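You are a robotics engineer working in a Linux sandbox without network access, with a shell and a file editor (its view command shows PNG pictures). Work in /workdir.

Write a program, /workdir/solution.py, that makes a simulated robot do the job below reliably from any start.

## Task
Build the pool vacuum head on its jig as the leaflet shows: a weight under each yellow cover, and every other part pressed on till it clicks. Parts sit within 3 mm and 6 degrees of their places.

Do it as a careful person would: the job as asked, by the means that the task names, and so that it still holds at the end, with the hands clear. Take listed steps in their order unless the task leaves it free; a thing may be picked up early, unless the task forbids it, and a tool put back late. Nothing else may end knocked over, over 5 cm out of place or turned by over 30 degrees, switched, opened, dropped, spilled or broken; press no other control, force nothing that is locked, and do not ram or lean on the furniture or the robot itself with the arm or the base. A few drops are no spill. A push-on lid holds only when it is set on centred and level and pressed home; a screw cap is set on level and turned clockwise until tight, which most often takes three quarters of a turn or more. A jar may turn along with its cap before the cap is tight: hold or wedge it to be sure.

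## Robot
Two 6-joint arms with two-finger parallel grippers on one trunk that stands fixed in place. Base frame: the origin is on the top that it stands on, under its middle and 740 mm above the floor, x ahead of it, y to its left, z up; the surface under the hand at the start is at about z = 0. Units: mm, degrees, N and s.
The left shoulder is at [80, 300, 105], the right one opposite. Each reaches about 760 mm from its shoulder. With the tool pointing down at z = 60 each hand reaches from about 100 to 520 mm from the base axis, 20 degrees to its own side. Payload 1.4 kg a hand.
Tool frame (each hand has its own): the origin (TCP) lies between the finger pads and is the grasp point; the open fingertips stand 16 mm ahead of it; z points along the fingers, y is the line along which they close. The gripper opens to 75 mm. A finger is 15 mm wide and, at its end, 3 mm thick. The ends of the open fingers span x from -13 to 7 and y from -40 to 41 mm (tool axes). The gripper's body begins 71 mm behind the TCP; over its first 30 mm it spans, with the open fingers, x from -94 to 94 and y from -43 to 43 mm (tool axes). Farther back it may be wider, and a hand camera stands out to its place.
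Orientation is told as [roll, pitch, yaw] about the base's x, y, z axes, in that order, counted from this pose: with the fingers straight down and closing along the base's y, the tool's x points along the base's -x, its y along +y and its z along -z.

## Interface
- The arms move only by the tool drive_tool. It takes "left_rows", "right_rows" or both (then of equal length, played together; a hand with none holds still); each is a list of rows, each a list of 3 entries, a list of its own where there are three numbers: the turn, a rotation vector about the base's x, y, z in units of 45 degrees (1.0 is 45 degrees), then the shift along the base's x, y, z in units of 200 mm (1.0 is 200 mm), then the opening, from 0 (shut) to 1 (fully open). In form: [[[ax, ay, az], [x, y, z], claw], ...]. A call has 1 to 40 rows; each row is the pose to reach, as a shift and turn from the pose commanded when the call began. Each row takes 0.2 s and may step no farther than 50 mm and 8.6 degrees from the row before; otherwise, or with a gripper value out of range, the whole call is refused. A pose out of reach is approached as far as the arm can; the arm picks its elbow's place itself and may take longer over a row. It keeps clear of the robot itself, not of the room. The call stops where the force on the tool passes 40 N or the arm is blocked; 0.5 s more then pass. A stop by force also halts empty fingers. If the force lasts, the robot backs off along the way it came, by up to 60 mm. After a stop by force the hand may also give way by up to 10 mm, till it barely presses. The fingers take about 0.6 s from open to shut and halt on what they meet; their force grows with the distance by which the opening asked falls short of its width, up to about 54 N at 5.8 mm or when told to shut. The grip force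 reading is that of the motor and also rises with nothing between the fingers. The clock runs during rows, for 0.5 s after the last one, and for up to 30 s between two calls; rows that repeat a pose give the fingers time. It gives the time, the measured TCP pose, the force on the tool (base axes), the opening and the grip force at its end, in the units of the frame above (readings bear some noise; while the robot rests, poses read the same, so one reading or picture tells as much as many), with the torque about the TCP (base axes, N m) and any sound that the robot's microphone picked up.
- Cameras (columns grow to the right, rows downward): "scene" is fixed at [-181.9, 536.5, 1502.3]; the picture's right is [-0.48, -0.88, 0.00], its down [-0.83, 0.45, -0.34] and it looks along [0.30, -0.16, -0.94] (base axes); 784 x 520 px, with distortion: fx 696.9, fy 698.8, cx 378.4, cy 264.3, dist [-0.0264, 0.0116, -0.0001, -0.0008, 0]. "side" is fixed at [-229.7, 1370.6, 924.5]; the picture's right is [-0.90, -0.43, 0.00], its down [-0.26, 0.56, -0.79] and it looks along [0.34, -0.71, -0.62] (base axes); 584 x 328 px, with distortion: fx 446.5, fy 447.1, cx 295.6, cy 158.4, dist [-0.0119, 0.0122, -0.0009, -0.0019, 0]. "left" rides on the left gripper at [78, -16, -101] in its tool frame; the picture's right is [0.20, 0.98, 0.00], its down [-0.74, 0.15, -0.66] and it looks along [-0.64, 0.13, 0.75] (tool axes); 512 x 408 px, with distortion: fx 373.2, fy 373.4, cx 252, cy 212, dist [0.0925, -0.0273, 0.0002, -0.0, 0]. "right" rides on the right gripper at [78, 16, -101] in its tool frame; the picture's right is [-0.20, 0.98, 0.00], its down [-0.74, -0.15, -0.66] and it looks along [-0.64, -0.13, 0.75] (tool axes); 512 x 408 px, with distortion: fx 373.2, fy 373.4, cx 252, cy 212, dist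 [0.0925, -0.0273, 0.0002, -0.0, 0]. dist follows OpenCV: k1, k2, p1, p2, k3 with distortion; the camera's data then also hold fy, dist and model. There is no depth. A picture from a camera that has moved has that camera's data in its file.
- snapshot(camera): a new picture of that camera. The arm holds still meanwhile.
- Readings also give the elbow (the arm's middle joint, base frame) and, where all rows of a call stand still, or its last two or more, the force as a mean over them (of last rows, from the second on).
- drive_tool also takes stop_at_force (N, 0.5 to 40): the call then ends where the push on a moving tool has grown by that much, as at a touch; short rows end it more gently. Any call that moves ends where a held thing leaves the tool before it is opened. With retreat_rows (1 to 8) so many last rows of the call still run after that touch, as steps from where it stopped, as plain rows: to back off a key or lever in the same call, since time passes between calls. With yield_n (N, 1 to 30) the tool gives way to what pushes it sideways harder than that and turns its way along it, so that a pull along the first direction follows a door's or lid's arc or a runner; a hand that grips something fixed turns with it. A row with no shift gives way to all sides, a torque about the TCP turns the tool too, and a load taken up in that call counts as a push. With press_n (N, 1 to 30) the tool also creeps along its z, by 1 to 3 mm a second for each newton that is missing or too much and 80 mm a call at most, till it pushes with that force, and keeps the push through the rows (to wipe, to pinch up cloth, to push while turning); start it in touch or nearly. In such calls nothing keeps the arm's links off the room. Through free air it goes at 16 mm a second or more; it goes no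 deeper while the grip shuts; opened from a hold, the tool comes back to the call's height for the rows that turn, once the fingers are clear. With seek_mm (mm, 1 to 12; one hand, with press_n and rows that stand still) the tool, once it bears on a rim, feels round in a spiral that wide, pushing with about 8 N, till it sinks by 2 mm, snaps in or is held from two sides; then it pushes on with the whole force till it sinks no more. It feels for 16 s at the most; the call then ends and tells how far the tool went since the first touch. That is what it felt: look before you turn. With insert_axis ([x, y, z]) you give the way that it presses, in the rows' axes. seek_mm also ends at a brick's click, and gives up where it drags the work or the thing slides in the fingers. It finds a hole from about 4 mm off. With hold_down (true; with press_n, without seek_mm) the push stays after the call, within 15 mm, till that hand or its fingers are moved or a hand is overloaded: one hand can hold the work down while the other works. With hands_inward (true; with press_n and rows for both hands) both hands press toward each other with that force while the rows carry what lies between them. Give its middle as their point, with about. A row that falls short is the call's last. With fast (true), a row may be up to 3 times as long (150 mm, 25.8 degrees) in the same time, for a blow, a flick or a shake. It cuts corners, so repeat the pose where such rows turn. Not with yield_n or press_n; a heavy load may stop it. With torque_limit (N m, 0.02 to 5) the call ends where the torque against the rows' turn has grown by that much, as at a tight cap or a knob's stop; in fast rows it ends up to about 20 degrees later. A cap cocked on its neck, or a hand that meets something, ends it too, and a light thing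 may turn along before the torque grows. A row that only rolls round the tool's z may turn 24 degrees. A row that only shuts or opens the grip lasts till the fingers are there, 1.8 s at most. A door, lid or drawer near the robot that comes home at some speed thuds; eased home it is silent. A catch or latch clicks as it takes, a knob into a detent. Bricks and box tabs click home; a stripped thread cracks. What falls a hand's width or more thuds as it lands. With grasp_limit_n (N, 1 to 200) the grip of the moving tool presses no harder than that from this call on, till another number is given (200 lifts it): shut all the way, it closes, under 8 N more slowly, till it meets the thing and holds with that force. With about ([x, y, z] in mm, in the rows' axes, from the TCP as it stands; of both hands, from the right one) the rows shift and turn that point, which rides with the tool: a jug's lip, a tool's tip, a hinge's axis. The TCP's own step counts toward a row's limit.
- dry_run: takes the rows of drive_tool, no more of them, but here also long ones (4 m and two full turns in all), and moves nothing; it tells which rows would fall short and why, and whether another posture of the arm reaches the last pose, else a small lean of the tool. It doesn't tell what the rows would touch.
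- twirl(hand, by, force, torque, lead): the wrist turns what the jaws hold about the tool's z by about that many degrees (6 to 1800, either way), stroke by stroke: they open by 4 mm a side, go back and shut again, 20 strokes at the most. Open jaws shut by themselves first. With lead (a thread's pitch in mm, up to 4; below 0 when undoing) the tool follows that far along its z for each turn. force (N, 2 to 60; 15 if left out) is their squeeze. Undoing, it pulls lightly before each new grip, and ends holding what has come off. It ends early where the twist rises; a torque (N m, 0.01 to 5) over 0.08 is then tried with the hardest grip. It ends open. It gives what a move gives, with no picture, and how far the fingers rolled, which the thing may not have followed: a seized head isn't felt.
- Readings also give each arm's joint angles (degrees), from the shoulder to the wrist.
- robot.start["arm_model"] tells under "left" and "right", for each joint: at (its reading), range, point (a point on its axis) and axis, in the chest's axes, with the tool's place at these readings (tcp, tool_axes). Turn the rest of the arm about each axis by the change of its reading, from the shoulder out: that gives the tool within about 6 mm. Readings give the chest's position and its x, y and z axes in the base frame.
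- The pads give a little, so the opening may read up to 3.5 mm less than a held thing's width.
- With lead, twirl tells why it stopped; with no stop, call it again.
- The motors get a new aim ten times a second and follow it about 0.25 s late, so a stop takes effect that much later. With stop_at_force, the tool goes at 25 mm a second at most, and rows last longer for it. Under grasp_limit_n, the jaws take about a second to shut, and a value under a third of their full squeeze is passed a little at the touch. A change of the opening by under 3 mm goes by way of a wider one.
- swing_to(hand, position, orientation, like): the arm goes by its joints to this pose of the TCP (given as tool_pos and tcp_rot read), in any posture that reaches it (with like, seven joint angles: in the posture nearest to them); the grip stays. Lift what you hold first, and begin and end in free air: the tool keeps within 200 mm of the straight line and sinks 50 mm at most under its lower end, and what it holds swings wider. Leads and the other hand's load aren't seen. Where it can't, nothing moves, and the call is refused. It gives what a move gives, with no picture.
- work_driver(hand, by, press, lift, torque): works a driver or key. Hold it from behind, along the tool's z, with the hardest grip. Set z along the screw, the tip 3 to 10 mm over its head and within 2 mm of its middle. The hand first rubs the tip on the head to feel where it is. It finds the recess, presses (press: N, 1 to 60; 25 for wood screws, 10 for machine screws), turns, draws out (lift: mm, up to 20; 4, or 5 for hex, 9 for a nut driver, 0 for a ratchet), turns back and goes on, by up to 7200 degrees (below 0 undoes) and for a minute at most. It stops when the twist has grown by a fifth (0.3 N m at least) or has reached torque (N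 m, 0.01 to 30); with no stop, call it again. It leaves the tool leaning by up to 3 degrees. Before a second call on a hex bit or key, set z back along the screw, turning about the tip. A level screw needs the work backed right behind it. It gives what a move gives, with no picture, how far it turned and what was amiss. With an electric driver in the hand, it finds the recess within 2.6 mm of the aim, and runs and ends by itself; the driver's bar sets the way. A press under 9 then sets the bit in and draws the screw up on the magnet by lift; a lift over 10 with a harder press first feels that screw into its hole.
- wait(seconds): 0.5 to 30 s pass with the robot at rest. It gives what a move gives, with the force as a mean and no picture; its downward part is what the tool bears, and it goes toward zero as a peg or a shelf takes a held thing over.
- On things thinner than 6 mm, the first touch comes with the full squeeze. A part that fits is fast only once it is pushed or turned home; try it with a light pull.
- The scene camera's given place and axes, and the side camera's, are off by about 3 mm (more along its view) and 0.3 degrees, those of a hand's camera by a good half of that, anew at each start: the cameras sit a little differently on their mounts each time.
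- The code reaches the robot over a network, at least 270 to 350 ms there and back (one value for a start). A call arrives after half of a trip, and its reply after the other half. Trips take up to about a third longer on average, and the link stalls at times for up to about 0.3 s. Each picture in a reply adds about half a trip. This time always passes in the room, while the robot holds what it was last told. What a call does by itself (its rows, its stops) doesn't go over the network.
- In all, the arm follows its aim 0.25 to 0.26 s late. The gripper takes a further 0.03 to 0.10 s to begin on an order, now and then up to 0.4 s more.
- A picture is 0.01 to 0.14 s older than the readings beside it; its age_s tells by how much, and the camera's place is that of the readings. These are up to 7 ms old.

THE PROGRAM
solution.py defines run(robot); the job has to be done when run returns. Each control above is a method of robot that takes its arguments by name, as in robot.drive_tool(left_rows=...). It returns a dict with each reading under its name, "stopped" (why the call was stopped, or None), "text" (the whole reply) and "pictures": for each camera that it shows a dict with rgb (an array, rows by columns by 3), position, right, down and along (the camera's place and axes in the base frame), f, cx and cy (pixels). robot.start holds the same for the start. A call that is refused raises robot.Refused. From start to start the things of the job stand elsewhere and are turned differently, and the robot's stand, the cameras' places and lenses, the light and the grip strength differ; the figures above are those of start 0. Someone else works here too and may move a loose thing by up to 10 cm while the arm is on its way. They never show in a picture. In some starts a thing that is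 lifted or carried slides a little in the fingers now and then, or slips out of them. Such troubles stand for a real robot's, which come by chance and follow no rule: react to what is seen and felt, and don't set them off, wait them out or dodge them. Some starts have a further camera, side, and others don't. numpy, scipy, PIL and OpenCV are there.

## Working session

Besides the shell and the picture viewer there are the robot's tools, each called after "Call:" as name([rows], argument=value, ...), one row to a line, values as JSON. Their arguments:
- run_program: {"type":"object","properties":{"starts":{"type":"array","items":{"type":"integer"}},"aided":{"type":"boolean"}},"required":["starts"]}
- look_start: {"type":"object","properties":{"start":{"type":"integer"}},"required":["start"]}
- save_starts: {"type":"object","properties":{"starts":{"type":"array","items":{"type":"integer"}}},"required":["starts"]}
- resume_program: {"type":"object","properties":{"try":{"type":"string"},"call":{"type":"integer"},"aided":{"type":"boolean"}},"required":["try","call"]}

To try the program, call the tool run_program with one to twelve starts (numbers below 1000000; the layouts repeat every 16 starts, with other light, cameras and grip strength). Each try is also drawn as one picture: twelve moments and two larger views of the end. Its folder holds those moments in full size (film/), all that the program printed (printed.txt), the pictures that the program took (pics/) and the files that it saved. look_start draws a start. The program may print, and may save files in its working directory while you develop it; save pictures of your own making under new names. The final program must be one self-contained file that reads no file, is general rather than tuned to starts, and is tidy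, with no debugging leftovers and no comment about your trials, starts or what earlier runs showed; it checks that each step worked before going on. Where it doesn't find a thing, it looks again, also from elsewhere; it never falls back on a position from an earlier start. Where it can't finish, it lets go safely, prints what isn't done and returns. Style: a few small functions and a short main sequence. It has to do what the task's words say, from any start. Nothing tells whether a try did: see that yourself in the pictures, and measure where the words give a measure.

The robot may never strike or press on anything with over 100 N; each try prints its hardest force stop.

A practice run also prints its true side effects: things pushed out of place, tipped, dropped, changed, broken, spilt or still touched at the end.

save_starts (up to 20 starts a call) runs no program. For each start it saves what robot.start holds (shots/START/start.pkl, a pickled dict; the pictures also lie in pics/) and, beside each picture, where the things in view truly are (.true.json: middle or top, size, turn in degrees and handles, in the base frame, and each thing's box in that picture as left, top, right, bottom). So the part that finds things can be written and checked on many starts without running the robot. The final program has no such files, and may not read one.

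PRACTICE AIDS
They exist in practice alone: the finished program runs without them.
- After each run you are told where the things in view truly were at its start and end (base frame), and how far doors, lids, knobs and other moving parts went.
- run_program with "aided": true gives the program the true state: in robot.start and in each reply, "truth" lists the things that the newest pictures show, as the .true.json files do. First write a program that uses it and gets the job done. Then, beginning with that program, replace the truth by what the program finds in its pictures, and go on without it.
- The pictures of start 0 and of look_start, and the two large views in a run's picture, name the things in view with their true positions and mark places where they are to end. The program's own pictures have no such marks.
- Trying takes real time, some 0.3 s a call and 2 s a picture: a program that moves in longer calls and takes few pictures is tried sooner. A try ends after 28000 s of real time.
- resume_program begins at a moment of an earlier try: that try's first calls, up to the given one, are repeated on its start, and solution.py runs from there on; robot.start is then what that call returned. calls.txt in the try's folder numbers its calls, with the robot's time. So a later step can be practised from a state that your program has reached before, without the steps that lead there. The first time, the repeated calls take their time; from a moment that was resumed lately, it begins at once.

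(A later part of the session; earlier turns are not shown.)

```bash
cd /workdir; cat src/p1.py src/p2.py
```

```text
"""Builds the pool vacuum head on its jig with the left arm, in the leaflet's order.

The scene camera finds the base plate and the loose parts. The hand camera calibrates the arm
on the plate, guides every grasp and lines each held part up with its seat. Lengths are in mm,
angles in degrees, and poses are 4 x 4 matrices.
"""
import os

os.environ.setdefault('OMP_NUM_THREADS', '1')
os.environ.setdefault('OPENBLAS_NUM_THREADS', '1')

from collections import Counter
from contextlib import suppress
from dataclasses import dataclass
from functools import lru_cache
from itertools import product

import cv2
import numpy as np
from numpy.linalg import inv, norm
from scipy import fft
from scipy.optimize import least_squares
from scipy.spatial import ConvexHull
from scipy.spatial.transform import Rotation


# ---------------------------------------------------------------- poses

def shift(x=0., y=0., z=0.):
    T = np.tile(np.eye(4), np.broadcast(x, y, z).shape + (1, 1))
    T[..., 0, 3], T[..., 1, 3], T[..., 2, 3] = x, y, z
    return T


def turn(x=0., y=0., z=0.):
    """The pose turned by a rotation vector."""
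    vectors = np.stack(np.broadcast_arrays(x, y, z), -1)
    T = np.tile(np.eye(4), vectors.shape[:-1] + (1, 1))
    matrices = Rotation.from_rotvec(vectors.reshape(-1, 3), degrees=True).as_matrix()
    T[..., :3, :3] = matrices.reshape(vectors.shape + (3,))
    return T


def nudge(v):
    return shift(*v[:3]) @ turn(*v[3:])


def twist(T):
    """Shift and rotation vector of a pose; the inverse of nudge."""
    return np.concatenate([T[..., :3, 3], Rotation.from_matrix(T[..., :3, :3]).as_rotvec(degrees=True)], -1)


def apply(T, points):
    return np.asarray(points, float) @ np.swapaxes(T[..., :3, :3], -1, -2) + (T[:3, 3] if T.ndim == 2 else T[..., None, :3, 3])


def unit(v):
    return v / np.maximum(norm(v, axis=-1, keepdims=True), 1e-9)


def apart(A, B):
    return norm(A[..., :3, 3] - B[..., :3, 3], axis=-1)


def angle(A, B):
    return np.degrees(np.arccos(np.clip(((A[..., :3, :3] * B[..., :3, :3]).sum((-1, -2)) - 1) / 2, -1, 1)))


def belief(*spreads):
    """Information matrix of a pose whose twist is known to within these spreads."""
    return np.diag(1 / np.square(spreads, dtype=float))


ORIGIN = np.eye(4)
DOWN = turn(y=180)


# ---------------------------------------------------------------- shapes

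BLUE, WOOD, YELLOW, STEEL, WHITE, DARK, TABLE, METAL, BLACK = range(9)
PAINT = np.array([[65, 135, 215], [175, 135, 85], [215, 180, 35], [112, 115, 120], [225, 222, 215],
                  [84, 87, 93], [148, 150, 148], [180, 180, 185], [55, 55, 55]], float)


def box(*sides):
    """Corners of a box; each side is a length about zero or a (from, to) pair."""
    return np.array(list(product(*[(-s / 2, s / 2) if np.isscalar(s) else s for s in sides])), float)


def lathe(*profile, axis=2, facets=28):
    """Points of a solid of revolution with this (radius, height) profile."""
    around = np.arange(facets) * 2 * np.pi / facets
    return np.roll([[r * np.cos(a), r * np.sin(a), h] for r, h in profile for a in around], axis + 1, 1)


class Hull:
    """A convex solid. Its edges are sampled as (point, direction, normal, normal)."""

    def __init__(self, points):
        hull = ConvexHull(points)
        self.planes = np.unique(hull.equations.round(5), axis=0)
        self.points = points[hull.vertices]
        self.middle = (points.max(0) + points.min(0)) / 2
        self.radius = norm(points - self.middle, axis=1).max()
        edges = []
        for face, (corners, neighbours) in enumerate(zip(hull.simplices, hull.neighbors)):
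            for k, other in enumerate(neighbours):
                n1, n2 = hull.equations[face, :3], hull.equations[other, :3]
                if other > face and n1 @ n2 < .9999:
                    a, b = points[np.delete(corners, k)]
                    count = max(1, int(norm(b - a) / 2))
                    edges += [[a + (b - a) * (i + .5) / count, unit(b - a), n1, n2] for i in range(count)]
        self.edges = np.array(edges)

    def span(self, origin, rays):
        """Where rays enter and leave the solid, and through which faces."""
        slope = rays @ self.planes[:, :3].T
        t = -(self.planes[:, :3] @ origin + self.planes[:, 3]) / np.where(abs(slope) < 1e-9, 1e-9, slope)
        enter, leave = np.where(slope <= -1e-9, t, -1e9), np.where(slope > -1e-9, t, 1e9)
        return enter.max(1), leave.min(1), enter.argmax(1), leave.argmin(1)


class Shape:
    """Painted convex solids, each given as (paint, points, points of a hole, ...)."""

    def __init__(self, *solids):
        self.solids = [(paint, Hull(body), [Hull(h) for h in holes]) for paint, body, *holes in solids]
        self.edges = np.concatenate([h.edges for _, body, holes in self.solids for h in [body] + holes])
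        self.points = np.concatenate([body.points for _, body, _ in self.solids])
        self.radius = norm(self.points, axis=1).max()

    def cast(self, origin, rays, up):
        """Depth, paint and shading of what each ray hits."""
        depth, paints, shades = np.full(len(rays), 1e9), np.full(len(rays), TABLE), np.ones(len(rays))
        for paint, body, holes in self.solids:
            to = body.middle - origin
            near = np.flatnonzero((rays @ to) ** 2 > to @ to - body.radius ** 2)
            if not len(near):
                continue
            t, end, face, _ = body.span(origin, rays[near])
            shade = .72 + .28 * body.planes[face, :3] @ up
            for hole in holes:
                enter, leave, _, face = hole.span(origin, rays[near])
                through = (enter <= t) & (t < leave)
                t, shade = np.where(through, leave, t), np.where(through, .5 - .2 * hole.planes[face, :3] @ up, shade)
            hit = (0 < t) & (t < end) & (t < depth[near])
            depth[near[hit]], paints[near[hit]], shades[near[hit]] = t[hit], paint, shade[hit]
        return depth, paints, shades


def trace(scene, origin, rays):
    """Depth, colour, paint and index of what rays hit among (shape, pose) pairs."""
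    depth, colour = np.full(len(rays), 1e9), np.tile(PAINT[TABLE], (len(rays), 1))
    paints, which = np.full(len(rays), TABLE), np.full(len(rays), -1)
    for index, (shape, X) in enumerate(scene):
        t, paint, shade = shape.cast(apply(inv(X), origin), rays @ X[:3, :3], X[2, :3])
        hit = t < depth
        depth[hit], paints[hit], which[hit] = t[hit], paint[hit], index
        colour[hit] = PAINT[paint[hit]] * shade[hit, None]
    return depth, colour, paints, which


# ---------------------------------------------------------------- the kit, measured from the middle of the plate's top

PLATE_TOP = 25
POCKETS = [(0, y) for y in (-136, -74, 74, 136)]
WINDOWS = [(x, y) for x in (58, -58) for y in (-145, -50, 50, 145)]
RING, YOKE = (-14, 0), (56, 0)


def clips(x, y, inner, height, slot, floor, foot):
    """A pair of forks that take an axle."""
    solids = []
    for side in (-1, 1):
        solids.append(box(2 * slot, (inner, inner + 6), (0, floor)) * [1, side, 1])
        prong = (slot, 0), (slot, height - 1.8), (slot + 1.4, height), (foot - 2.7, height), (foot, 0)
        solids += [np.array([[a * end, b * side, z] for a, z in prong for b in (inner, inner + 6)]) for end in (-1, 1)]
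    return [(BLUE, solid + [x, y, 0]) for solid in solids]


def plate_shape():
    slab = np.concatenate([lathe((12, -4), (12, 0)) + corner for corner in box(156, 336, (0,))])
    holes = [box(37, 16.4, (-4.01, .01)) + [x, y, 0] for x, y in WINDOWS] + [lathe((15.8, -4.01), (15.8, .01)) + [*RING, 0]]
    ring = lathe((23.5, 0), (23.5, 17.3)), lathe((19.5, 15.9), (20.4, 17.31)), lathe((19.5, -.01), (19.5, 15.91))
    rims = [(BLUE, box(62.2, 34.2, (0, 3.4)) + [x, y, 0], box(58.2, 30.2, (-.01, 3.41)) + [x, y, 0]) for x, y in POCKETS]
    forks = [solid for x, y in WINDOWS for solid in clips(x, y, 8, 16.2, 4.1, 5.6, 12.8)]
    return Shape((BLUE, slab, *holes), (BLUE, *[p + [*RING, 0] for p in ring]), *rims, *forks, *clips(*YOKE, 12, 22.2, 4.6, 8.6, 14.7))


PLATE = plate_shape()
JIG = Shape((WOOD, box(204, 396, (-25, -12))),
            *[(WOOD, box(x, y, (-12, 2)) * [a, b, 1])
              for x, y in (((90.5, 101), (90, 120)), ((45, 75), (180.5, 192))) for a in (-1, 1) for b in (-1, 1)])
RACK = Shape((WOOD, box(222, 132, (0, 9))))
NEST = Shape((WOOD, box(54, 66, (0, 8))), (WOOD, box(32, 36, (8, 18))))
LEAFLET = Shape((WHITE, apply(turn(y=-59), box((0, 297), 420, (0, 2)))))
BESIDE_JIG = (RACK, (70, 326)), (NEST, (164, 196)), (LEAFLET, (220, -30))
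WALL = Shape((TABLE, box((415, 500), (-900, 900), (-25, 900))))


@dataclass(eq=False)
class Grip:
    """The tool's pose in a part's frame. A grip that does not suit the seat serves to move the part."""
    pose: np.ndarray
    width: float
    cost: float
    suits_seat: bool = True


@dataclass(eq=False)
class Kind:
    """A kind of part. Its frame is at its middle, turned as it sits on the plate."""
    name: str
    shape: Shape
    seats: list        # (x, y, z) on the plate
    twins: np.ndarray  # turns that leave the part as it was
    rests: list        # (turn, yaws) in which it can lie; the first is the one in which it goes on
    grips: list
    entry: float       # height over its seat from which it can touch the plate
    steady: int = 1    # in how many of its rests it may be put down
    least: float = .45  # likeness under which a find is not believed
    clicks: bool = True

    def height(self, X):
        return -(self.shape.points @ X[2, :3]).min()


def pinch(x, z, tilt, heading=0):
    """The tool coming down on a point, tilted about the line along which it closes, with its tips 5 mm past it."""
    return turn(z=heading) @ shift(x, 0, z) @ turn(y=tilt) @ DOWN @ shift(z=-11)


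def block_grips(length, width, height):
    """The fingertips stay 5 mm above the block's underside."""
    levels = {t: 5 - height / 2 + 5 * np.cos(np.radians(t)) + 5.5 * abs(np.sin(np.radians(t))) for t in range(-55, 41, 5)}
    return ([Grip(pinch(x, z, t), width, abs(t) / 8 + abs(x) / 2) for t, z in levels.items() for x in (0, -12, 12)]
            + [Grip(pinch(0, z, t, 90), length, abs(t) / 8 + length ** 3 / 15000) for t, z in levels.items()])


def wheel_grips():
    """A wheel goes on held by its sides, with the fingertips clear of the clips."""
    tread = [Grip(pinch(0, 0, t, 90) @ shift(z=-back), 38, abs(t) / 12 + back, False)
             for t in range(-120, 121, 4) for back in (0, 4) if abs(t) >= 10 * back]
    return [Grip(pinch(0, 14.5, 0), 14, 0)] + tread


def handle_grips():
    """The pads keep off the buttons: above them, or beside them."""
    on_top = [Grip(pinch(0, 54, t, h), 28, abs(t) / 20 + min(h, 180 - h) / 30) for t in range(-60, 61, 10) for h in range(0, 180, 15)]
    below = [Grip(pinch(0, z, side * t, h), 28, 5, False) for z in (15, -15) for h in range(0, 180, 15)
             for side in (-1, 1) for t in range(45, 136, 15)]
    return on_top + below


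def both_sides(*profile, facets=28):
    return lathe(*[(r, side * h) for r, h in profile for side in (-1, 1)], axis=1, facets=facets)


HALF, WHOLE = range(0, 180, 15), range(0, 360, 30)
ENDS = turn(z=[0, 180])
WEIGHT = Kind('weight', Shape((STEEL, box(56, 28, 14))),
              [(x, y, 7) for x, y in POCKETS], np.r_[ENDS, ENDS @ turn(x=180)],
              [(ORIGIN, HALF), (turn(x=90), HALF)], block_grips(56, 28, 14), 4, clicks=False)
COVER = Kind('cover', Shape((YELLOW, box(70, 42, 18), box(64, 36, (-9.01, 6)))),
             [(x, y, 9) for x, y in POCKETS], ENDS,
             [(ORIGIN, HALF), (turn(x=180), HALF), (turn(x=90), range(0, 360, 15)), (turn(y=90), range(0, 360, 15))],
             block_grips(70, 42, 18) + [Grip(pinch(0, 0, t), 42, 10, False) for t in (*range(-180, -59, 15), *range(60, 180, 15))], 5, steady=3)
WHEEL = Kind('wheel', Shape((WHITE, both_sides((19.2, 5), (17.2, 7))), (DARK, both_sides((12, 7.1))), (METAL, both_sides((3.5, 14.7), facets=16))),
             [(x, y, 9) for x, y in WINDOWS], (ENDS[:, None] @ turn(y=np.arange(0, 360, 4))).reshape(-1, 4, 4),
             [(ORIGIN, HALF), (turn(x=60), WHOLE)], wheel_grips(), 12, steady=2)
CUFF = Kind('hose cuff', Shape((WHITE, lathe((19.2, -12.5), (19.2, 33.5)), lathe((15.8, -34), (15.8, 33.51))),
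                               (WHITE, lathe((24.2, -17.5), (24.2, -12.5)), lathe((15.8, -34), (15.8, 33.51))),
                               (WHITE, lathe((18.5, -33.5), (18.5, -17.5)), lathe((15.8, -34), (15.8, 33.51)))),
            [(*RING, 36.4)], turn(z=np.arange(0, 360, 10)),
            [(ORIGIN, [0]), (turn(y=96), range(0, 360, 20)), (turn(x=180), [0])],
            [Grip(pinch(0, 14, t), 38, abs(t) / 10, abs(t) < 70) for t in range(-180, 180, 10)], 16, steady=2)
HANDLE = Kind('handle', Shape((DARK, lathe((14.3, -32.4), (14.3, 66.5)), lathe((10.7, 0), (10.7, 66.51))), (DARK, box(20, 22.7, (-66.5, -32.4))),
                              (METAL, both_sides((4, 18.8), facets=16) - [0, 0, 55.3]), (WHITE, both_sides((4.2, 15.2), (2, 17.2), facets=16) + [0, 0, 39.5])),
              [(*YOKE, 67.8)], ENDS,
              [(ORIGIN, range(0, 180, 30)), (turn(y=90), range(0, 360, 10)), (turn(y=65), range(0, 360, 10))], handle_grips(), 22, steady=2, least=.3)
KINDS = WEIGHT, COVER, WHEEL, CUFF, HANDLE


@dataclass(eq=False)
class Part:
    kind: Kind
    pose: np.ndarray
    likeness: float = 1
    measured: bool = False  # by the hand camera


# ---------------------------------------------------------------- a height map of the bench

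class Relief:
    CORNER, STEP, SIZE = np.array([-500, -600]), 2, (700, 900)

    def __init__(self, things, ground=None):
        self.heights = np.zeros(self.SIZE, np.float32) if ground is None else ground.heights.copy()
        self.widened = {}
        for shape, X in things:
            for _, body, _ in shape.solids:
                corners = np.stack(self.cells(apply(X, body.points)), -1)
                (x0, y0), (x1, y1) = corners.min(0), corners.max(0) + 1
                points = np.stack(np.meshgrid(range(x0, x1), range(y0, y1), [0], indexing='ij'), -1) * self.STEP + [*self.CORNER, 0]
                sky = apply(X, body.middle) + [0, 0, 1e5]
                rays = unit(points.reshape(-1, 3) - sky)
                enter, leave, _, _ = body.span(apply(inv(X), sky), rays @ X[:3, :3])
                tops = np.where(enter < leave, sky[2] + enter * rays[:, 2], 0).reshape(x1 - x0, y1 - y0)
                self.heights[x0:x1, y0:y1] = np.maximum(self.heights[x0:x1, y0:y1], tops)

    def cells(self, points):
        cells = np.clip(np.rint((points[..., :2] - self.CORNER) / self.STEP).astype(int), 0, np.subtract(self.SIZE, 1))
        return cells[..., 0], cells[..., 1]

    def at(self, points, radius=0):
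        """The greatest height within a radius of each point."""
        if radius not in self.widened:
            cells = int(radius / self.STEP)
            square = cv2.dilate(self.heights, np.ones((3, 3)), iterations=round(.4 * cells))
            self.widened[radius] = cv2.dilate(square, cv2.getStructuringElement(cv2.MORPH_CROSS, (3, 3)), iterations=round(.6 * cells))
        return self.widened[radius][self.cells(points)]
```

```bash
cd /workdir; cat src/p3.py src/p4.py
```

```text
# ---------------------------------------------------------------- cameras, and fitting a shape's edges to a picture

def white_balanced(rgb):
    logs = np.log(rgb[::4, ::4].reshape(-1, 3) + 10)
    casts = logs - logs.mean(1, keepdims=True)
    greys = casts[(np.ptp(casts, axis=1) < .25) & (logs.min(1) > np.log(90)) & (logs.max(1) < np.log(255))]
    return rgb / np.exp(np.median(np.r_[greys, np.zeros((500, 3), np.float32)], 0))


class Camera:
    """A picture with its lens and pose. Screens are known things in view; blind pixels show nothing of use."""

    def __init__(self, picture):
        self.rgb = white_balanced(picture['rgb'].astype(np.float32))
        self.smooth = cv2.GaussianBlur(self.rgb, (0, 0), .6)
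        self.focal = np.array([picture['f'], picture.get('fy', picture['f'])])
        self.centre = np.array([picture['cx'], picture['cy']])
        self.dist = np.array(picture.get('dist', np.zeros(5)), float)
        self.pose = shift(*picture['position'])
        self.pose[:3, :3] = Rotation.from_matrix(np.c_[picture['right'], picture['down'], picture['along']]).as_matrix()
        self.level = np.median(np.log(self.rgb + 10))
        self.screens, self.blind = [], np.zeros(self.rgb.shape[:2], np.uint8)

    @property
    def eye(self):
        return self.pose[:3, 3]

    def project(self, points):
        local = (points - self.eye) @ self.pose[:3, :3]
        x = np.clip(local[..., :2] / np.maximum(local[..., 2:], 1), -1.2, 1.2)
        r2, xy = (x ** 2).sum(-1, keepdims=True), x[..., :1] * x[..., 1:]
        k1, k2, p1, p2, k3 = self.dist
        x = x * (1 + r2 * (k1 + r2 * (k2 + r2 * k3))) + 2 * xy * [p1, p2] + (r2 + 2 * x ** 2) * [p2, p1]
        return x * self.focal + self.centre

    def colours(self, pixels, image=None):
        image = self.smooth if image is None else image
        return cv2.remap(image, pixels.astype(np.float32), None, cv2.INTER_LINEAR, borderMode=cv2.BORDER_REPLICATE)

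    def shows(self, points):
        pixels = self.project(points).round().astype(int)
        inner = np.clip(pixels, 4, np.subtract(self.blind.shape[::-1], 5))
        return (pixels == inner).all(-1) & (self.blind[inner[..., 1], inner[..., 0]] == 0)

    def blind_to(self, points):
        cv2.fillConvexPoly(self.blind, cv2.convexHull(self.project(points).round().astype(np.int32)), 1)


@dataclass
class Edges:
    """Visible edge points of a shape, with the colour step to expect across each."""
    points: np.ndarray
    along: np.ndarray
    steps: np.ndarray
    grey: np.ndarray


def visible_edges(camera, shape, X, others, bold):
    points, vectors = apply(X, shape.edges[:, 0]), shape.edges[:, 1:] @ X[:3, :3].T
    rays = unit(points - camera.eye)
    slope, facing_a, facing_b = (vectors * rays[:, None]).sum(2).T
    sharp = (vectors[:, 1] * vectors[:, 2]).sum(1) < .85
    keep = np.flatnonzero((sharp | (facing_a * facing_b < 0)) & (abs(slope) < .95) & camera.shows(points))
    rays, distance = rays[keep], norm(points[keep] - camera.eye, axis=1)
    aside = unit(np.cross(rays, vectors[keep, 0])) * 1.2 / camera.focal[0]
    traced = trace([(shape, X), *others, *camera.screens], camera.eye, unit(np.r_[rays + aside, rays - aside]))
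    depth, colour, paint, which = [a.reshape(2, len(keep), *a.shape[1:]) for a in traced]
    colour *= np.where(depth > distance + 2.5, .8, 1)[..., None]
    step = colour[0] - colour[1]
    grey = np.isin(paint, (WHITE, STEEL, METAL, TABLE)).all(0)
    step = np.where((grey & (paint[0] != paint[1]))[:, None], np.copysign(30, step[:, :1]), step)
    slack = np.where(sharp[keep], 3, 12) + distance * .012
    good = (depth.min(0) > distance - slack) & ((abs(depth - distance) < slack) & (which == 0)).any(0) & (norm(step, axis=1) > 15)
    if bold:
        good &= (paint != BLUE).any(0)
    return Edges(shape.edges[keep[good], 0], shape.edges[keep[good], 1], unit(step[good]), grey[good])


def seek_edges(camera, edges, X, reach):
    """Looks across each edge point for its step; gives the normals, the offsets found and their weights."""
    points = apply(X, edges.points)
    pixels = camera.project(points)
    normals = unit(camera.project(points + .1 * unit(np.cross(points - camera.eye, edges.along @ X[:3, :3].T))) - pixels)
    offsets = np.arange(-reach - 2, reach + 3)
    across = pixels[:, None] + offsets[:, None] * normals[:, None]
    profile = sum(camera.colours(across + side * normals[:, None, ::-1] * [1, -1]) for side in (-1.5, 0, 1.5)) / 3
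    profile = (profile * edges.steps[:, None]).sum(2)
    rise = profile[:, 2:] - profile[:, :-2]
    rise = np.where(edges.grey[:, None], np.maximum(rise, -.7 * rise), rise)
    before, at, after, offsets = rise[:, :-2], rise[:, 1:-1], rise[:, 2:], offsets[2:-2]
    merit = np.where((at >= before) & (at > after) & (at > 3), np.sqrt(abs(at)) * np.exp(-.8 * (offsets / reach) ** 2), 0)
    best = np.arange(len(points)), merit.argmax(1)
    before, at, after, found = before[best], at[best], after[best], merit[best] > 0
    fine = np.where(found, .5 * (before - after) / np.minimum(before - 2 * at + after, -1e-6), 0)
    return normals, offsets[best[1]] + fine, np.clip(at / 25, 0, 1) * found


def fit(camera, shape, X, prior, others=(), reaches=(8, 5, 3, 2), anchor=None):
    """Refines the pose X, held to the anchor by the prior; also gives the share of edges that agree."""
    anchor = X if anchor is None else anchor
    for reach in reaches:
        edges = visible_edges(camera, shape, X, others, bold=reach > 4)
        if len(edges.points) < 12:
            return X, 0
        for _ in range(3):
            normals, offsets, weights = seek_edges(camera, edges, X, reach)
            found = camera.project(apply(X, edges.points)) + offsets[:, None] * normals
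            for _ in range(3):
                points = apply(X, edges.points)
                error = ((found - camera.project(points)) * normals).sum(1)
                local = (points - camera.eye) @ camera.pose[:3, :3]
                pull = np.c_[normals, -(normals * local[:, :2]).sum(1) / local[:, 2]] * camera.focal[0] / local[:, 2:]
                pull = pull @ camera.pose[:3, :3].T @ X[:3, :3]
                slopes = np.c_[pull, np.radians(np.cross(edges.points, pull))]
                weighted = slopes.T * .3 * weights / (1 + (4 * error / reach) ** 2)
                X = X @ nudge(np.linalg.solve(weighted @ slopes + prior, weighted @ error - prior @ twist(inv(anchor) @ X)))
    _, offsets, weights = seek_edges(camera, edges, X, 2)
    return X, np.mean(weights * (abs(offsets) < 1.2))


# ---------------------------------------------------------------- finding parts in a picture

GRAIN = 1.6  # mm to a pixel of the patches that are compared


def tints(rgb):
    """Log brightness, warmth, and how yellow and how otherwise coloured each pixel is."""
    red, green, blue = np.moveaxis(np.log(rgb + 10), -1, 0)
    warmth = red - blue
    yellow = np.clip((np.minimum(warmth, warmth - 2.2 * (red - green)) - .45) / .3, 0, 1)
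    return (red + green + blue) / 3, warmth, yellow, np.clip((abs(warmth + .04) - .22) / .14, 0, 1) * (1 - yellow)


def contours(rgb):
    """Four channels that tell the direction of edges, with and without their sign, whatever the light."""
    light, warmth, yellow, coloured = tints(rgb)
    light, warmth = [cv2.Sobel(a, -1, 1, 0) / 8 + 1j * cv2.Sobel(a, -1, 0, 1) / 8 for a in (light, warmth / 2)]
    signed = .7 * light / np.hypot(abs(light), .06) * (1 - cv2.dilate(yellow + coloured, np.ones((3, 3))))
    plain = (light ** 2 + warmth ** 2) / (abs(light) ** 2 + abs(warmth) ** 2 + .04 ** 2)
    return np.array([signed.real, signed.imag, plain.real, plain.imag], np.float32)


def sight_lines(azimuth, elevation, distance, reach):
    """A square of vectors from the eye, across the line of sight."""
    steps = np.arange(-int(reach / GRAIN), int(reach / GRAIN) + 1) * GRAIN
    axes = (turn(z=azimuth) @ turn(y=elevation))[:3, :3].T
    return axes[0] * distance - steps[:, None] * axes[1] - steps[:, None, None] * axes[2]


def tone(rgb, level):
    """How much brighter than the bench each grey pixel is; yellow counts as bright."""
    light, _, yellow, coloured = tints(rgb)
    return np.clip(light - level, -1, .5) * (1 - yellow - coloured) + yellow


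def picture_of(shape, X, eye, lines):
    """How a shape would look along these lines, with its contact shadow: the layers that likeness compares."""
    _, colour, _, which = trace([(shape, X)], eye, unit(lines.reshape(-1, 3)))
    inside = (which == 0).reshape(lines.shape[:2]).astype(np.float32)
    rgb = colour.reshape(lines.shape) * (1 - .45 * cv2.GaussianBlur(inside, (0, 0), 3) * (1 - inside))[..., None]
    rgb = cv2.GaussianBlur(rgb.astype(np.float32), (0, 0), .7)
    lines, tones, around = contours(rgb), tone(rgb, tints(PAINT[TABLE])[0]), cv2.dilate(inside, np.ones((5, 5)))
    return np.array([*lines, (lines ** 2).sum(0), around, tones, tones ** 2, cv2.dilate(around, np.ones((7, 7))),
                     inside / (inside.sum() + 1)], np.float32)


@lru_cache(maxsize=60)
def templates(kind, elevation, distance):
    lines = sight_lines(0, elevation, distance, kind.shape.radius * distance / (distance - kind.shape.radius / 2) + 7)
    eye = -lines[len(lines) // 2, len(lines) // 2]
    poses = [(index, turn(z=yaw) @ rest) for index, (rest, yaws) in enumerate(kind.rests) for yaw in yaws]
    return poses, np.array([picture_of(kind.shape, X, eye, lines) for _, X in poses])


def bearing(camera, point):
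    """Azimuth, elevation and distance of the line of sight to a point."""
    line = point - camera.eye
    return np.degrees(np.arctan2(line[1], line[0])), np.degrees(np.arcsin(-unit(line)[2])), norm(line)


def likeness(camera, kind, lines, pictures):
    """How well each picture of a kind matches the camera's at each place along these lines; 1 is perfect."""
    distance = norm(lines, axis=2).min()
    blur = .4 * GRAIN * camera.focal[0] / distance
    rgb = camera.colours(camera.project(camera.eye + lines), cv2.GaussianBlur(camera.rgb, (0, 0), blur) if blur > .5 else camera.rgb)
    clear = trace(camera.screens, camera.eye, unit(lines.reshape(-1, 3)))[0].reshape(rgb.shape[:2]) > distance + 30
    seen = cv2.erode((clear & camera.shows(camera.eye + lines)).astype(np.float32), np.ones((3, 3)))
    light, _, yellow, coloured = tints(rgb)
    bench = light[(seen > 0) & (yellow + coloured < .1)]
    level = np.median(np.r_[bench, np.full(max(1, light.size // 2 - len(bench)), camera.level)])
    found, tones = contours(cv2.GaussianBlur(rgb, (0, 0), .5)) * seen, tone(rgb, level) * seen
    wrong = cv2.erode(1 - yellow if kind is COVER else yellow + coloured, np.ones((4, 4))) * seen
    layers = np.array([*found, seen, (found ** 2).sum(0), tones, seen, tones ** 2, wrong], np.float32)
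    size, places = [fft.next_fast_len(len(lines), True)] * 2, len(lines) - pictures.shape[-1] + 1
    products = fft.rfft2(layers, size) * fft.rfft2(pictures, size).conj()
    sums = fft.irfft2(np.array([products[:, :4].sum(1), *products[:, 4:].swapaxes(0, 1)]), size)[..., :places, :places]
    shared, expected, present, shared_tone, expected_tone, present_tone, miscoloured = sums
    least, least_tone = .7 * pictures[:, [4, 7]].sum((2, 3)).T[..., None, None]
    expected = np.maximum(expected, least)
    outline = shared / np.sqrt(expected * np.maximum(present, expected))
    return .6 * outline + .8 * shared_tone / (np.maximum(expected_tone, least_tone) + present_tone) - .8 * miscoloured


def search(camera, kind, point, reach, ground):
    """(likeness, pose) of the best place near a point for each way the kind can lie, best first."""
    azimuth, elevation, distance = bearing(camera, point)
    poses, pictures = templates(kind, 8 * round(elevation / 8), min(1.3 ** round(np.log(distance) / np.log(1.3)), 1000))
    margin = pictures.shape[-1] // 2
    lines = sight_lines(azimuth, elevation, distance, reach + margin * GRAIN)
    found = []
    for (rest, X), scores in zip(poses, likeness(camera, kind, lines, pictures)):
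        row, column = np.unravel_index(scores.argmax(), scores.shape)
        line, spot, X = lines[row + margin, column + margin], point, turn(z=azimuth) @ X
        corners = apply(X, kind.shape.points)
        foot = corners[corners[:, 2] < corners[:, 2].min() + 3].mean(0)
        for _ in range(2):
            spot = camera.eye + line * (ground.at(spot + foot) + kind.height(X) - camera.eye[2]) / min(line[2], -1)
        found.append((scores.max() - .05 * bool(rest), shift(*spot) @ X))
    return sorted(found, key=lambda item: -item[0])


def top_view(camera, plate, z, step=4):
    """Points of the bench on a level grid, their colours and which of them are seen."""
    x, y = np.meshgrid(np.arange(-30, plate[0, 3] + 375, step), np.arange(-230, plate[1, 3] + 570, step), indexing='ij')
    points = np.dstack([x, y, np.full(x.shape, z)])
    return points, camera.colours(camera.project(points)), camera.shows(points)


def spots(camera, plate):
    """(point, kinds) of whatever stands out from the bench as yellow, bright or dark."""
    points, rgb, seen = top_view(camera, plate, 15)
    light, _, yellow, coloured = tints(rgb)
    grey = ((1 - yellow - coloured) * seen).astype(np.float32)
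    usual = np.median(np.r_[light[grey > .9], camera.level])
    level = usual + cv2.GaussianBlur((light - usual).clip(-.3, .3) * grey, (0, 0), 14) / (cv2.GaussianBlur(grey, (0, 0), 14) + .05)
    contrast = (light - level) * grey
    for evidence, size, least, kinds in ((yellow * seen, 3, .3, [COVER]), (contrast, 1.5, .07, [WHEEL, CUFF]),
                                         (-contrast, 2, .09, [WEIGHT]), (-contrast, 2.5, .2, [HANDLE])):
        evidence = cv2.GaussianBlur(np.maximum(evidence, 0).astype(np.float32), (0, 0), size)
        peaks = (evidence >= cv2.dilate(evidence, np.ones((11, 11)))) & (evidence > least)
        yield from ((point, kinds) for point in points[peaks])


def detect(camera, plate, ground, kinds):
    """Everything in the picture that could be a part of these kinds."""
    for point, likely in spots(camera, plate):
        for kind in likely:
            if kind in kinds:
                score, X = search(camera, kind, point, .8 * kind.shape.radius + 6, ground)[0]
                yield Part(kind, X, score)


def overlap(camera, a, b):
    """Whether either part covers the other's middle in the picture."""
    return any(cv2.pointPolygonTest(cv2.convexHull(camera.project(apply(one.pose, one.kind.shape.points)).astype(np.float32)),
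                                    camera.project(other.pose[:3, 3]).tolist(), False) >= 0 for one, other in ((a, b), (b, a)))


def find_plate(camera, guess, reach):
    """Places the plate by its blue outline, within a reach of a guess, and then by its edges."""
    steps = np.arange(-reach - 210, reach + 210, 3) + 1.5
    grid = np.stack(np.meshgrid(steps, steps, [0], indexing='ij'), -1)[:, :, 0]
    inner = grid[reach // 3:-reach // 3, reach // 3:-reach // 3]
    outline = ((abs(inner) < [90, 180, 1]).all(2) & (norm(inner[:, :, None, :2] - np.array([*WINDOWS, RING]), axis=3).min(2) > 12))
    best = []
    for yaw in range(-15, 16, 2):
        points = apply(guess @ turn(z=yaw), grid)
        blue = ((tints(camera.colours(camera.project(points)))[1] < -.4) - .5) * camera.shows(points)
        scores = cv2.matchTemplate(blue.astype(np.float32), outline.astype(np.float32) - .5, cv2.TM_CCORR)
        offset = np.multiply(np.unravel_index(scores.argmax(), scores.shape), 3) - reach
        best.append((scores.max(), guess @ turn(z=yaw) @ shift(*offset)))
    return max(best, key=lambda item: item[0])[1]


def find_flat(camera, shape, guess):
    """Places something that lies on the table near a guess."""
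    fits = [fit(camera, shape, guess @ shift(x, y), belief(20, 20, .1, .1, .1, 4), reaches=(10, 6, 4, 3, 2))
            for x, y in product((0, -18, 18), repeat=2)]
    return max(fits, key=lambda found: found[1] - apart(found[0], guess) / 500)[0]
```

```bash
cd /workdir; cat src/p5.py src/p6.py
```

```text
# ---------------------------------------------------------------- the arm

BASE = shift(60, 300, 105)
LIMITS = np.array([[-148, -88, 15, -88, 2, -118], [173, 118, 175, 88, 178, 118]])
FLANGE = shift(-44, 0, -166.3) @ DOWN
MOUNT = nudge([77.7, -16.2, -100.8, -34.3, -27.97, 74.69])
MASSES = (1.47, [0, 0, 132]), (.98, [125, 0, 51]), (.47, [5, 0, -44]), (.4, [5, 0, -5]), (.7, [-7, 0, -75])
GIVE = .05, .06, .6, .6  # degrees that joints two to five bend under 1 N m


class Setback(Exception):
    """A step that did not work, and may be tried again."""


def links(q):
    """Frames of the upper arm, forearm, wrist, knuckle, hand and tool at these joint angles."""
    q = np.moveaxis(q, -1, 0)
    upper = BASE @ turn(z=-q[0]) @ shift(x=20) @ turn(y=q[1])
    fore = upper @ shift(z=264) @ turn(y=q[2] - 90)
    wrist = fore @ shift(245, 0, 60) @ turn(y=q[3] - 90)
    knuckle = wrist @ shift(z=-74) @ turn(x=q[4] - 90)
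    hand = knuckle @ turn(z=q[5])
    return upper, fore, wrist, knuckle, hand, hand @ FLANGE


def forward(q):
    return links(q)[-1]


def inverse(T):
    """Joint angles for a tool pose. Out of reach, the arm comes out stretched toward it."""
    hand = inv(BASE) @ T @ inv(FLANGE)
    x, y, z = np.moveaxis(hand[..., :3, 3], -1, 0)
    azimuth = np.arctan2(y, x)
    R = turn(z=-np.degrees(azimuth)) @ hand
    pitch = np.arctan2(R[..., 0, 2], R[..., 2, 2])
    out, up = np.hypot(x, y) - 20 + 74 * np.sin(pitch), z + 74 * np.cos(pitch)
    upper, fore = 264, np.hypot(245, 60)
    bend = np.arccos(np.clip((out ** 2 + up ** 2 - upper ** 2 - fore ** 2) / (2 * upper * fore), -1, .9984))
    shoulder = np.arctan2(out, up) - np.arctan2(fore * np.sin(bend), upper + fore * np.cos(bend))
    elbow = bend + np.arctan2(60, 245)
    return np.degrees(np.stack([-azimuth, shoulder, elbow, pitch - shoulder - elbow + np.pi,
                                np.arccos(np.clip(R[..., 1, 2], -1, 1)), np.arctan2(R[..., 1, 0], R[..., 1, 1])], -1))


def leeway(q):
    return np.minimum(q - LIMITS[0], LIMITS[1] - q).min(-1)


def within_limits(q):
    return np.clip(q, LIMITS[0] + 2, LIMITS[1] - 2)


def sag(q):
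    """How far the joints bend under the arm's weight, unseen by the motors."""
    frames, bends = links(q), np.zeros(q.shape)
    for joint, give in enumerate(GIVE):
        frame = frames[joint]
        moment = sum(mass * ((link @ [*at, 1])[..., :3] - frame[..., :3, 3]) for link, (mass, at) in zip(frames[joint:], MASSES[joint:]))
        bends[..., joint + 1] = give * 9.81e-3 * np.cross(moment, frame[..., :3, 0 if joint == 3 else 1])[..., 2]
    return bends


def between(postures, step):
    """Postures along straight joint moves, no more than a step apart."""
    return np.concatenate([np.linspace(a, b, int(abs(b - a).max() / step) + 2)[1:] for a, b in zip(postures, postures[1:])])


class Calibration:
    """Errors of the arm's stand (6), of its joints (5) and of the hand camera's mount (6)."""
    USUAL = np.array([0, 0, 0, 0, .7, 0, 0, 0, -2.4, 0, 0, 0, 0, 0, 0, 0, 0])
    SPREAD = np.array([10, 10, 2, .5, .5, 2, .5, .5, 1.5, 2, 2, 1.3, 1.3, 1.3, .15, .15, .15])

    def __init__(self, errors=USUAL):
        self.stand = BASE @ nudge(errors[:6]) @ inv(BASE)
        self.offsets = np.r_[0, errors[6:11]]
        self.mount = nudge(errors[11:]) @ MOUNT

    def tool(self, q):
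        return self.stand @ forward(q + self.offsets + sag(q))

    def joints(self, T):
        q = inverse(inv(self.stand) @ T)
        return q - self.offsets - sag(q)

    @classmethod
    def solve(cls, sights):
        """From pairs of joint readings and the camera's true pose."""
        joints, cameras = map(np.array, zip(*sights))

        def misfit(errors):
            trial = cls(errors)
            misses = twist(inv(trial.tool(joints)) @ cameras @ inv(trial.mount)) / [.5, .5, .5, .18, .18, .18]
            return np.r_[misses.ravel(), (errors - cls.USUAL) / cls.SPREAD]
        return cls(least_squares(misfit, cls.USUAL, loss='soft_l1').x)


FINGER = np.array([box(x, y, (z,)) for x, y, z in (((-1.8, 5.5), (0, 3.3), 16), ((-16.7, 7.2), (0, 4.2), 0),
                                                  ((-37.8, 8.1), (1.3, 10.4), -24), ((-62.7, 6.5), (3, 23.3), -50))])
FINGER_DOTS = np.concatenate([np.linspace(a, b, 3, endpoint=False) for a, b in zip(FINGER, FINGER[1:])])
FINGER_DOTS = np.concatenate([FINGER_DOTS, (FINGER_DOTS[:, :2] + FINGER_DOTS[:, 2:]) / 2], 1).reshape(-1, 3)
HAND_DOTS = np.r_[list(product(range(-95, 1, 19), range(-45, 46, 18), (-58, -100))),
                  lathe((30, -130), (30, -165), (30, -195), facets=8) - [44, 0, 0],
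                  apply(MOUNT, box(26, 26, (-25, 1))), [[20, -8, -90], [40, -12, -90]]]
LINK_DOTS = np.linspace([0, 0, 140], [0, 0, 264], 3), np.linspace([40, 0, 60], [245, 0, 60], 5), np.array([[0, 0, -40], [0, 0, -74]])
ROBOT = Shape((BLACK, lathe((60, 0), (60, 60), (40, 150))), (BLACK, lathe((35, 0), (35, 700))), (BLACK, box((-20, 480), (-400, -245), (0, 450))),
              (BLACK, box(78, 202, (0, 8)) + [60, -300, 0]), (BLACK, box(78, 202, (0, 8)) + [60, 300, 0]),
              (BLACK, lathe((48, 0), (52, 140)) + [60, 300, 0]))


@lru_cache(maxsize=None)
def fingers(gap):
    return Shape(*[(BLACK, (np.r_[a, b] + [0, gap / 2, 0]) * [1, side, 1]) for side in (1, -1) for a, b in zip(FINGER, FINGER[1:])])


class Arm:
    """The left arm. Its reading and command are poses as the motors know them; tool is the true pose."""

    def __init__(self, robot):
        self.robot, self.calibration = robot, Calibration()
        self.note(robot.start)
        self.command, self.lead = self.reading, np.zeros(3)
        self.opening, self.held, self.held_width, self.clicked = 75, None, 0, False

    def note(self, reply):
        roll, pitch, yaw = reply['left_tcp_rot']
        self.reading = shift(*reply['left_tool_pos']) @ turn(z=yaw) @ turn(y=pitch) @ turn(x=roll) @ DOWN
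        self.gap = reply['left_finger_gap']

    @property
    def joints(self):
        return inverse(self.reading)

    @property
    def tool(self):
        return self.calibration.tool(self.joints)

    def steps_to(self, poses):
        return np.c_[twist(poses @ inv(self.command))[:, 3:], (poses - self.command)[:, :3, 3]]

    def play(self, poses):
        """One call of the drive. A stop, a row that falls short or a lost part is a setback."""
        rows = [[(step[:3] / 45).tolist(), (step[3:] / 200).tolist(), self.opening / 75] for step in self.steps_to(np.array(poses))]
        try:
            reply = self.robot.drive_tool(left_rows=rows)
        except self.robot.Refused as why:
            raise Setback(why) from why
        self.note(reply)
        self.clicked |= 'snap' in str(reply.get('heard'))
        short = any('out of reach' in key for key in reply)
        self.command = self.reading if reply['stopped'] or short else poses[-1]
        trouble = reply['stopped'] or (short and apart(self.reading, poses[-1]) > 10 and 'the arm falls short')
        if self.held and self.gap < self.held_width - 6:
            self.held, trouble = None, f'the {self.held.kind.name} slipped out'
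        if trouble:
            raise Setback(trouble)

    def follow(self, postures):
        """Joint moves from posture to posture."""
        self.lead = np.zeros(3)
        path = forward(between([inverse(self.command), *postures], .25))
        while len(path):
            steps = self.steps_to(path)
            moves = np.diff(steps, axis=0, prepend=0)
            rows = np.cumsum(np.maximum(norm(moves[:, :3], axis=1) / 7.5, norm(moves[:, 3:], axis=1) / 42))
            count = np.argmax(np.r_[(rows > 39) | (norm(steps[:, :3], axis=1) > 160), True])
            marks = np.linspace(0, rows[count - 1], int(rows[count - 1]) + 2)[1:-1]
            self.play(path[[*np.searchsorted(rows, marks), count - 1]])
            path = path[count:]

    def move(self, T, stride=12):
        """Straight to a true pose; gives what the readings show to be missing."""
        aim = forward(within_limits(self.calibration.joints(T)))
        step = self.steps_to(shift(*self.lead) @ aim[None])[0]
        count = int(max(norm(step[:3]) / 5, norm(step[3:]) / stride)) + 1
        self.play([shift(*step[3:] * k / count) @ self.command @ turn(*self.command[:3, :3].T @ step[:3] * k / count)
                   for k in range(1, count + 1)])
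        return (aim - self.reading)[:3, 3]

    def settle(self, T, tolerance=.7):
        """Moves to a pose, and lets the command lead by as much as the soft joints trail."""
        for _ in range(5):
            miss = self.move(T)
            if norm(miss * [1, 1, .6]) < tolerance:
                break
            self.lead = np.clip(self.lead + .7 * miss, -5, 5)
        return miss

    def set_jaws(self, opening):
        self.opening = float(min(opening, 75))
        self.play([self.command])

    def look(self):
        camera = Camera(self.robot.snapshot(camera='left')['pictures']['left'])
        self.reading = camera.pose @ inv(MOUNT)
        camera.pose = self.tool @ self.calibration.mount
        camera.screens = [(fingers(round(self.gap)), self.tool)]
        camera.blind[360:] = 1
        return camera

    def look_from(self, name):
        """A fixed camera's picture, blind to the robot."""
        camera = Camera(self.robot.snapshot(camera=name)['pictures'][name])
        for _, body, _ in ROBOT.solids:
            camera.blind_to(np.concatenate(body.points + box(8, 8, (0,))[:, None]))
        frames = links(self.joints)
        for frame, dots in zip(frames, (np.r_[LINK_DOTS[0], [[0, 0, 0]]], *LINK_DOTS[1:])):
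            camera.blind_to(apply(frame, np.concatenate(dots + box(84, 84, 84)[:, None])))
        camera.blind_to(apply(frames[-1], np.r_[HAND_DOTS, fingers(75).points]))
        return camera

    def clearance(self, q, opening, relief, margin):
        """How far the arm and its load pass over a relief that is widened by a margin."""
        frames, tool = links(q), self.calibration.tool(q)
        finger = FINGER_DOTS + np.multiply.outer(opening, [[0, .5, 0]])
        hand = apply(tool, HAND_DOTS)
        groups = [(apply(tool, np.concatenate([finger, finger * [1, -1, 1]], -2)), 2, .5), (hand, 12, 3),
                  *[(apply(frame, dots), 40, 38) for frame, dots in zip(frames, LINK_DOTS)]]
        if self.held and margin:
            groups.append((apply(tool @ self.held.pose, self.held.kind.shape.points), 2, 0))
        heights = [(dots[..., 2] - relief.at(dots, radius + margin)).min(-1) - below for dots, radius, below in groups]
        beside = apply(inv(frames[0]), hand)
        beside[..., 2] -= np.clip(beside[..., 2], 0, 264)
        return np.min([*heights, norm(beside, axis=-1).min(-1) - 45], 0)


# ---------------------------------------------------------------- what is known of the bench

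class Bench:
    """The plate and the parts; also where a part was looked for in vain, and tool poses that failed."""

    def __init__(self, camera, plate):
        self.plate = plate
        *boards, self.leaflet = [(shape, find_flat(camera, shape, plate @ shift(*usual, -PLATE_TOP))) for shape, usual in BESIDE_JIG]
        self.fixtures = [(PLATE, plate), (JIG, plate), *boards]
        self.ground = Relief(self.fixtures)
        self.room = Relief([self.leaflet, (WALL, plate), (ROBOT, ORIGIN)], self.ground)
        self.loose, self.seated, self.ghosts, self.shunned, self.picture = [], [], [], [], camera

    def things(self, without=None):
        return [(part.kind.shape, part.pose) for part in self.loose + self.seated if part is not without]

    def relief(self, without=None):
        return Relief(self.things(without), self.room)

    def around(self, X, without=None):
        """The plate, first, and whatever else may show beside something at X."""
        return self.fixtures + [(shape, Y) for shape, Y in self.things(without) if apart(X, Y) < 220]

    def parts(self, kind):
        return [part for part in self.loose if part.kind is kind]

    def vacant(self):
        """(kind, seat on the plate) of what is still to be fitted, in the leaflet's order."""
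        return [(kind, shift(*seat)) for kind in KINDS for seat in kind.seats
                if not any(part.kind is kind and apart(part.pose, self.plate @ shift(*seat)) < 1 for part in self.seated)]

    def missing(self, kind):
        return len(kind.seats) - sum(part.kind is kind for part in self.loose + self.seated)

    def on_plate(self, part):
        return (abs(apply(inv(self.plate) @ part.pose, part.kind.shape.points)[:, :2]) < [88, 178]).all(1).any()

    def forget_moved(self, camera):
        """Drops the loose parts at whose place the scene camera's picture differs from its last one,
        and the weights in whose pocket it shows the blue plate."""
        before, self.picture = self.picture, camera
        for part in self.loose[:]:
            points = apply(part.pose, np.r_[part.kind.shape.points, part.kind.shape.points / 2])
            seen = camera.shows(points) & before.shows(points)
            old, new = (np.log(one.colours(one.project(points[None])) + 10)[0] - one.level for one in (before, camera))
            if abs(new - old)[seen].sum() / 3 > .06 * max(seen.sum(), len(seen) / 2):
                self.loose.remove(part)
        for part in self.seated[:]:
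            top = apply(part.pose, box(30, 10, (7,)))
            if part.kind is WEIGHT and (tints(camera.colours(camera.project(top[None])))[1] < -.5)[0, camera.shows(top)].sum() > 2:
                self.seated.remove(part)

    def take_stock(self, camera):
        """Adds the likeliest finds in a picture for the parts that are missing."""
        camera.blind_to(apply(self.leaflet[1], np.r_[LEAFLET.points, box((0, 180), 424, (0,))]))
        camera.blind_to(box((-300, -55), (-300, 1000), (0,)))
        for part in sorted(detect(camera, self.plate, self.ground, list(filter(self.missing, KINDS))), key=lambda part: -part.likeness):
            if (part.likeness > part.kind.least and self.missing(part.kind)
                    and not any(ghost.kind is part.kind and apart(ghost.pose, part.pose) < 15 for ghost in self.ghosts)
                    and not any(overlap(camera, part, other) for other in self.loose + self.seated)):
                self.loose.append(part)

    def free_spots(self, radius, count=3):
        """Bare places on the table within easy reach, well apart."""
        places = (BASE @ turn(z=np.arange(-55, 95, 3))[:, None] @ shift(np.arange(230, 440, 15), 0, -BASE[2, 3])).reshape(-1, 4, 4)
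        relief, spots = self.relief(), []
        room = sum(relief.at(places[:, :3, 3], radius + extra) < 1 for extra in (8, 24, 44))
        merit = room - abs(apart(places, BASE) - 370) / 400
        for index in np.argsort(-merit):
            if room[index] and all(apart(places[index], spot) > 70 for spot in spots):
                spots.append(shift(*places[index, :3, 3]))
        return spots[:count]

    def resting_poses(self, kind):
        """Poses in which a part could be put down on the table."""
        poses = [spot @ shift(z=kind.height(rest)) @ turn(z=yaw) @ rest for spot in self.free_spots(int(kind.shape.radius))
                 for rest, yaws in kind.rests[:kind.steady] for yaw in yaws]
        return np.reshape(poses, (-1, 4, 4))


# ---------------------------------------------------------------- planning

HOVER = 45     # the hand comes straight down from this height to wherever it takes or leaves a part
REGRASP = 14   # what it costs to put a part down and take it anew
TUCKED = inverse(shift(360, 300, 220) @ turn(y=-35) @ DOWN)[1:]
LOOKOUTS = np.r_[-140, inverse(shift(460, 300, 220) @ turn(y=-35) @ DOWN)[1:]], np.r_[45, TUCKED]


def effort(arm, bench, relief, tools, widths):
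    """What it costs to come down to each tool pose with a part of that width; infinite where that cannot be."""
    costs, widths = np.full(tools.shape[:-2], np.inf), np.broadcast_to(widths, tools.shape[:-2])
    able = (tools[..., 2, 2] < -.4) & (abs(tools[..., 2, 1]) < .45) & (widths < 72)
    if able.any():
        q = arm.calibration.joints(tools[able])
        fine = (leeway(q) > 3) & (apart(forward(raised(q, HOVER)), shift(z=HOVER) @ forward(q)) < 13)
        able[able.copy()], q = fine, q[fine]
    if able.any():
        T = tools[able]
        tight = [arm.clearance(q, np.minimum(widths[able] + slack, 75), relief, margin) < 0 for slack, margin in ((8, 0), (14, 2), (20, 8))]
        costs[able] = (np.where(tight[0], np.inf, 5 * tight[1] + 1.5 * tight[2]) + abs(q[:, 5]) / 100
                       + 6 * np.exp(-leeway(q) / 10) + 4 * np.exp(-leeway(raised(q, HOVER)) / 4)
                       + 4 * np.arccos(-T[:, 2, 2].clip(-1, 1)) + 10 * abs(T[:, 2, 1])
                       + sum(8 * np.exp(-(apart(T, bad) / 20) ** 2 - (angle(T, bad) / 15) ** 2) for bad in bench.shunned))
    return costs


def grip_costs(arm, bench, relief, kind, X, spare=0, coarse=False):
    """The cost and the tool's pose of each grip on a part at X."""
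    twins = kind.twins[::3 if coarse and len(kind.twins) > 4 else 1]
    tools = X @ twins[:, None] @ np.array([grip.pose for grip in kind.grips])
    costs = effort(arm, bench, relief, tools, [grip.width + spare for grip in kind.grips])
    costs[(tools @ [0, 0, 16, 1])[..., 2] + HOVER - 10 < apply(X, kind.shape.points)[:, 2].max()] = np.inf
    best = costs.argmin(0), np.arange(len(kind.grips))
    return costs[best] + [grip.cost / 2 for grip in kind.grips], tools[best]


@dataclass
class Move:
    cost: float
    part: Part
    grip: Grip
    tool: np.ndarray
    skew: float       # between the jaws and the part, about the vertical
    onward: np.ndarray
    stops: np.ndarray

    @property
    def stop(self):
        """Where the part is put down on the way, or None."""
        return None if self.stops is None else self.stops[self.part.kind.grips.index(self.grip)]


def best_pick(arm, bench, part, onward, stops=None):
    """The best way to take a part, given for each grip what it costs from there on and where it stops."""
    moves, relief = [], bench.relief(part)
    for skew in (0,) if stops is None else (0, -13, 13, -26, 26):
        X = shift(*part.pose[:3, 3]) @ turn(z=skew) @ shift(*-part.pose[:3, 3]) @ part.pose
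        costs, tools = grip_costs(arm, bench, relief, part.kind, X, abs(skew) / 2)
        g = (costs + onward).argmin()
        moves.append(Move(costs[g] + onward[g] + abs(skew) / 3, part, part.kind.grips[g], tools[g], skew, onward, stops))
    return min(moves, key=lambda move: move.cost)


def plan(arm, bench, parts, seat, aside=False):
    """The best first move on the way of one of the parts to a seat; aside, it is one to the table."""
    kind, relief = parts[0].kind, bench.relief(parts[0] if len(parts) == 1 else None)
    direct = grip_costs(arm, bench, bench.room if aside else relief, kind, seat)[0]
    direct[[not grip.suits_seat for grip in kind.grips]] = np.inf
    moves = [best_pick(arm, bench, part, direct + (np.inf if aside else 0)) for part in parts]
    if min(move.cost for move in moves) > REGRASP + 4 and len(poses := bench.resting_poses(kind)):
        resting, onward = np.array([grip_costs(arm, bench, relief, kind, X, coarse=True)[0] for X in poses]), direct
        for _ in range(3):
            via = resting + REGRASP + (resting + onward).min(1, keepdims=True)
            onward = np.minimum(direct, via.min(0))
        moves += [best_pick(arm, bench, part, via.min(0), poses[via.argmin(0)]) for part in parts]
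    return min(moves, key=lambda move: move.cost)


def next_move(arm, bench, kind, seat):
    """Clears the plate first, and clears away what keeps the hand from the parts or from their seat."""
    def aside(part):
        return plan(arm, bench, [part], bench.plate @ shift(*part.kind.seats[-1]), aside=True)

    def aloofness(other):
        corners = apply(other.pose, other.kind.shape.points)
        places = np.array([seat, *[part.pose for part in parts]])[:, None, :2, 3]
        return norm(corners[:, :2] - places, axis=2).min() - corners[:, 2].max()

    parts = bench.parts(kind)
    if not parts:
        raise Setback(f'no {kind.name} found')
    for part in filter(bench.on_plate, bench.loose):
        if (move := plan(arm, bench, [part], seat) if part.kind is kind else aside(part)).cost < np.inf:
            return move
    if (move := plan(arm, bench, parts, seat)).cost < np.inf:
        return move
    for other in sorted((part for part in bench.loose if part.kind is not kind and aloofness(part) < 40), key=aloofness):
        if (move := aside(other)).cost < np.inf:
            return move
    raise Setback(f'no way to take a {kind.name} to its seat')


def raised(q, height):
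    """The posture with the hand that much higher, as nearly as the joints allow."""
    return within_limits(inverse(shift(z=height) @ forward(q))) if height else q


def travel(arm, bench, goal):
    """Goes to a posture by the shortest way that passes well clear of everything."""
    start, relief, best = arm.joints, bench.relief(), (np.inf, None, None)
    opening = arm.gap if arm.held else max(arm.gap, arm.opening)
    ends = [[raised(q, height) for height in (0, 45, 100, 170)] for q in (start, goal)]
    ways = [[start, a, *via, b, goal] for a, b in product(*ends) for via in ([], [np.r_[a[0], TUCKED], np.r_[b[0], TUCKED]])]
    for way in sorted(ways, key=lambda way: len(between(way, 1.5))):
        q = between(way, 1.5)
        if len(q) > best[0]:
            break
        near, wide = (arm.clearance(q, opening, relief, margin) for margin in (2, 22))
        cost = len(q) + 15 * np.clip(1 - wide / 22, 0, 1).sum() + 300 * (near < 0).sum()
        if cost < best[0]:
            best = cost, way, near
    _, way, near = best
    if near.min() < min(-3, near[0] - 3):
        raise Setback('no free way')
    arm.follow(way[1:])


def viewpoint(arm, bench, target, distance):
    """A posture from which the hand camera looks down on a point from afar."""
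    azimuth = np.degrees(np.arctan2(*(target - BASE[:3, 3])[1::-1]))
    pitch, roll, spin = np.array(list(product(range(-60, 31, 10), range(-40, 41, 10), range(-110, 111, 20)))).T
    turns = turn(z=azimuth) @ turn(y=pitch) @ turn(x=roll) @ turn(z=spin) @ DOWN
    cameras = turns @ MOUNT
    q = arm.calibration.joints(shift(*(target - distance * cameras[:, :3, 2] - cameras[:, :3, 3]).T) @ turns)
    able = (leeway(q) > 5) & (arm.clearance(q, 75, bench.relief(), 22) > 30)
    if not able.any():
        raise Setback('no place to look from')
    return q[np.where(able, abs(cameras[:, 2, 2] + .87), np.inf).argmin()]
```

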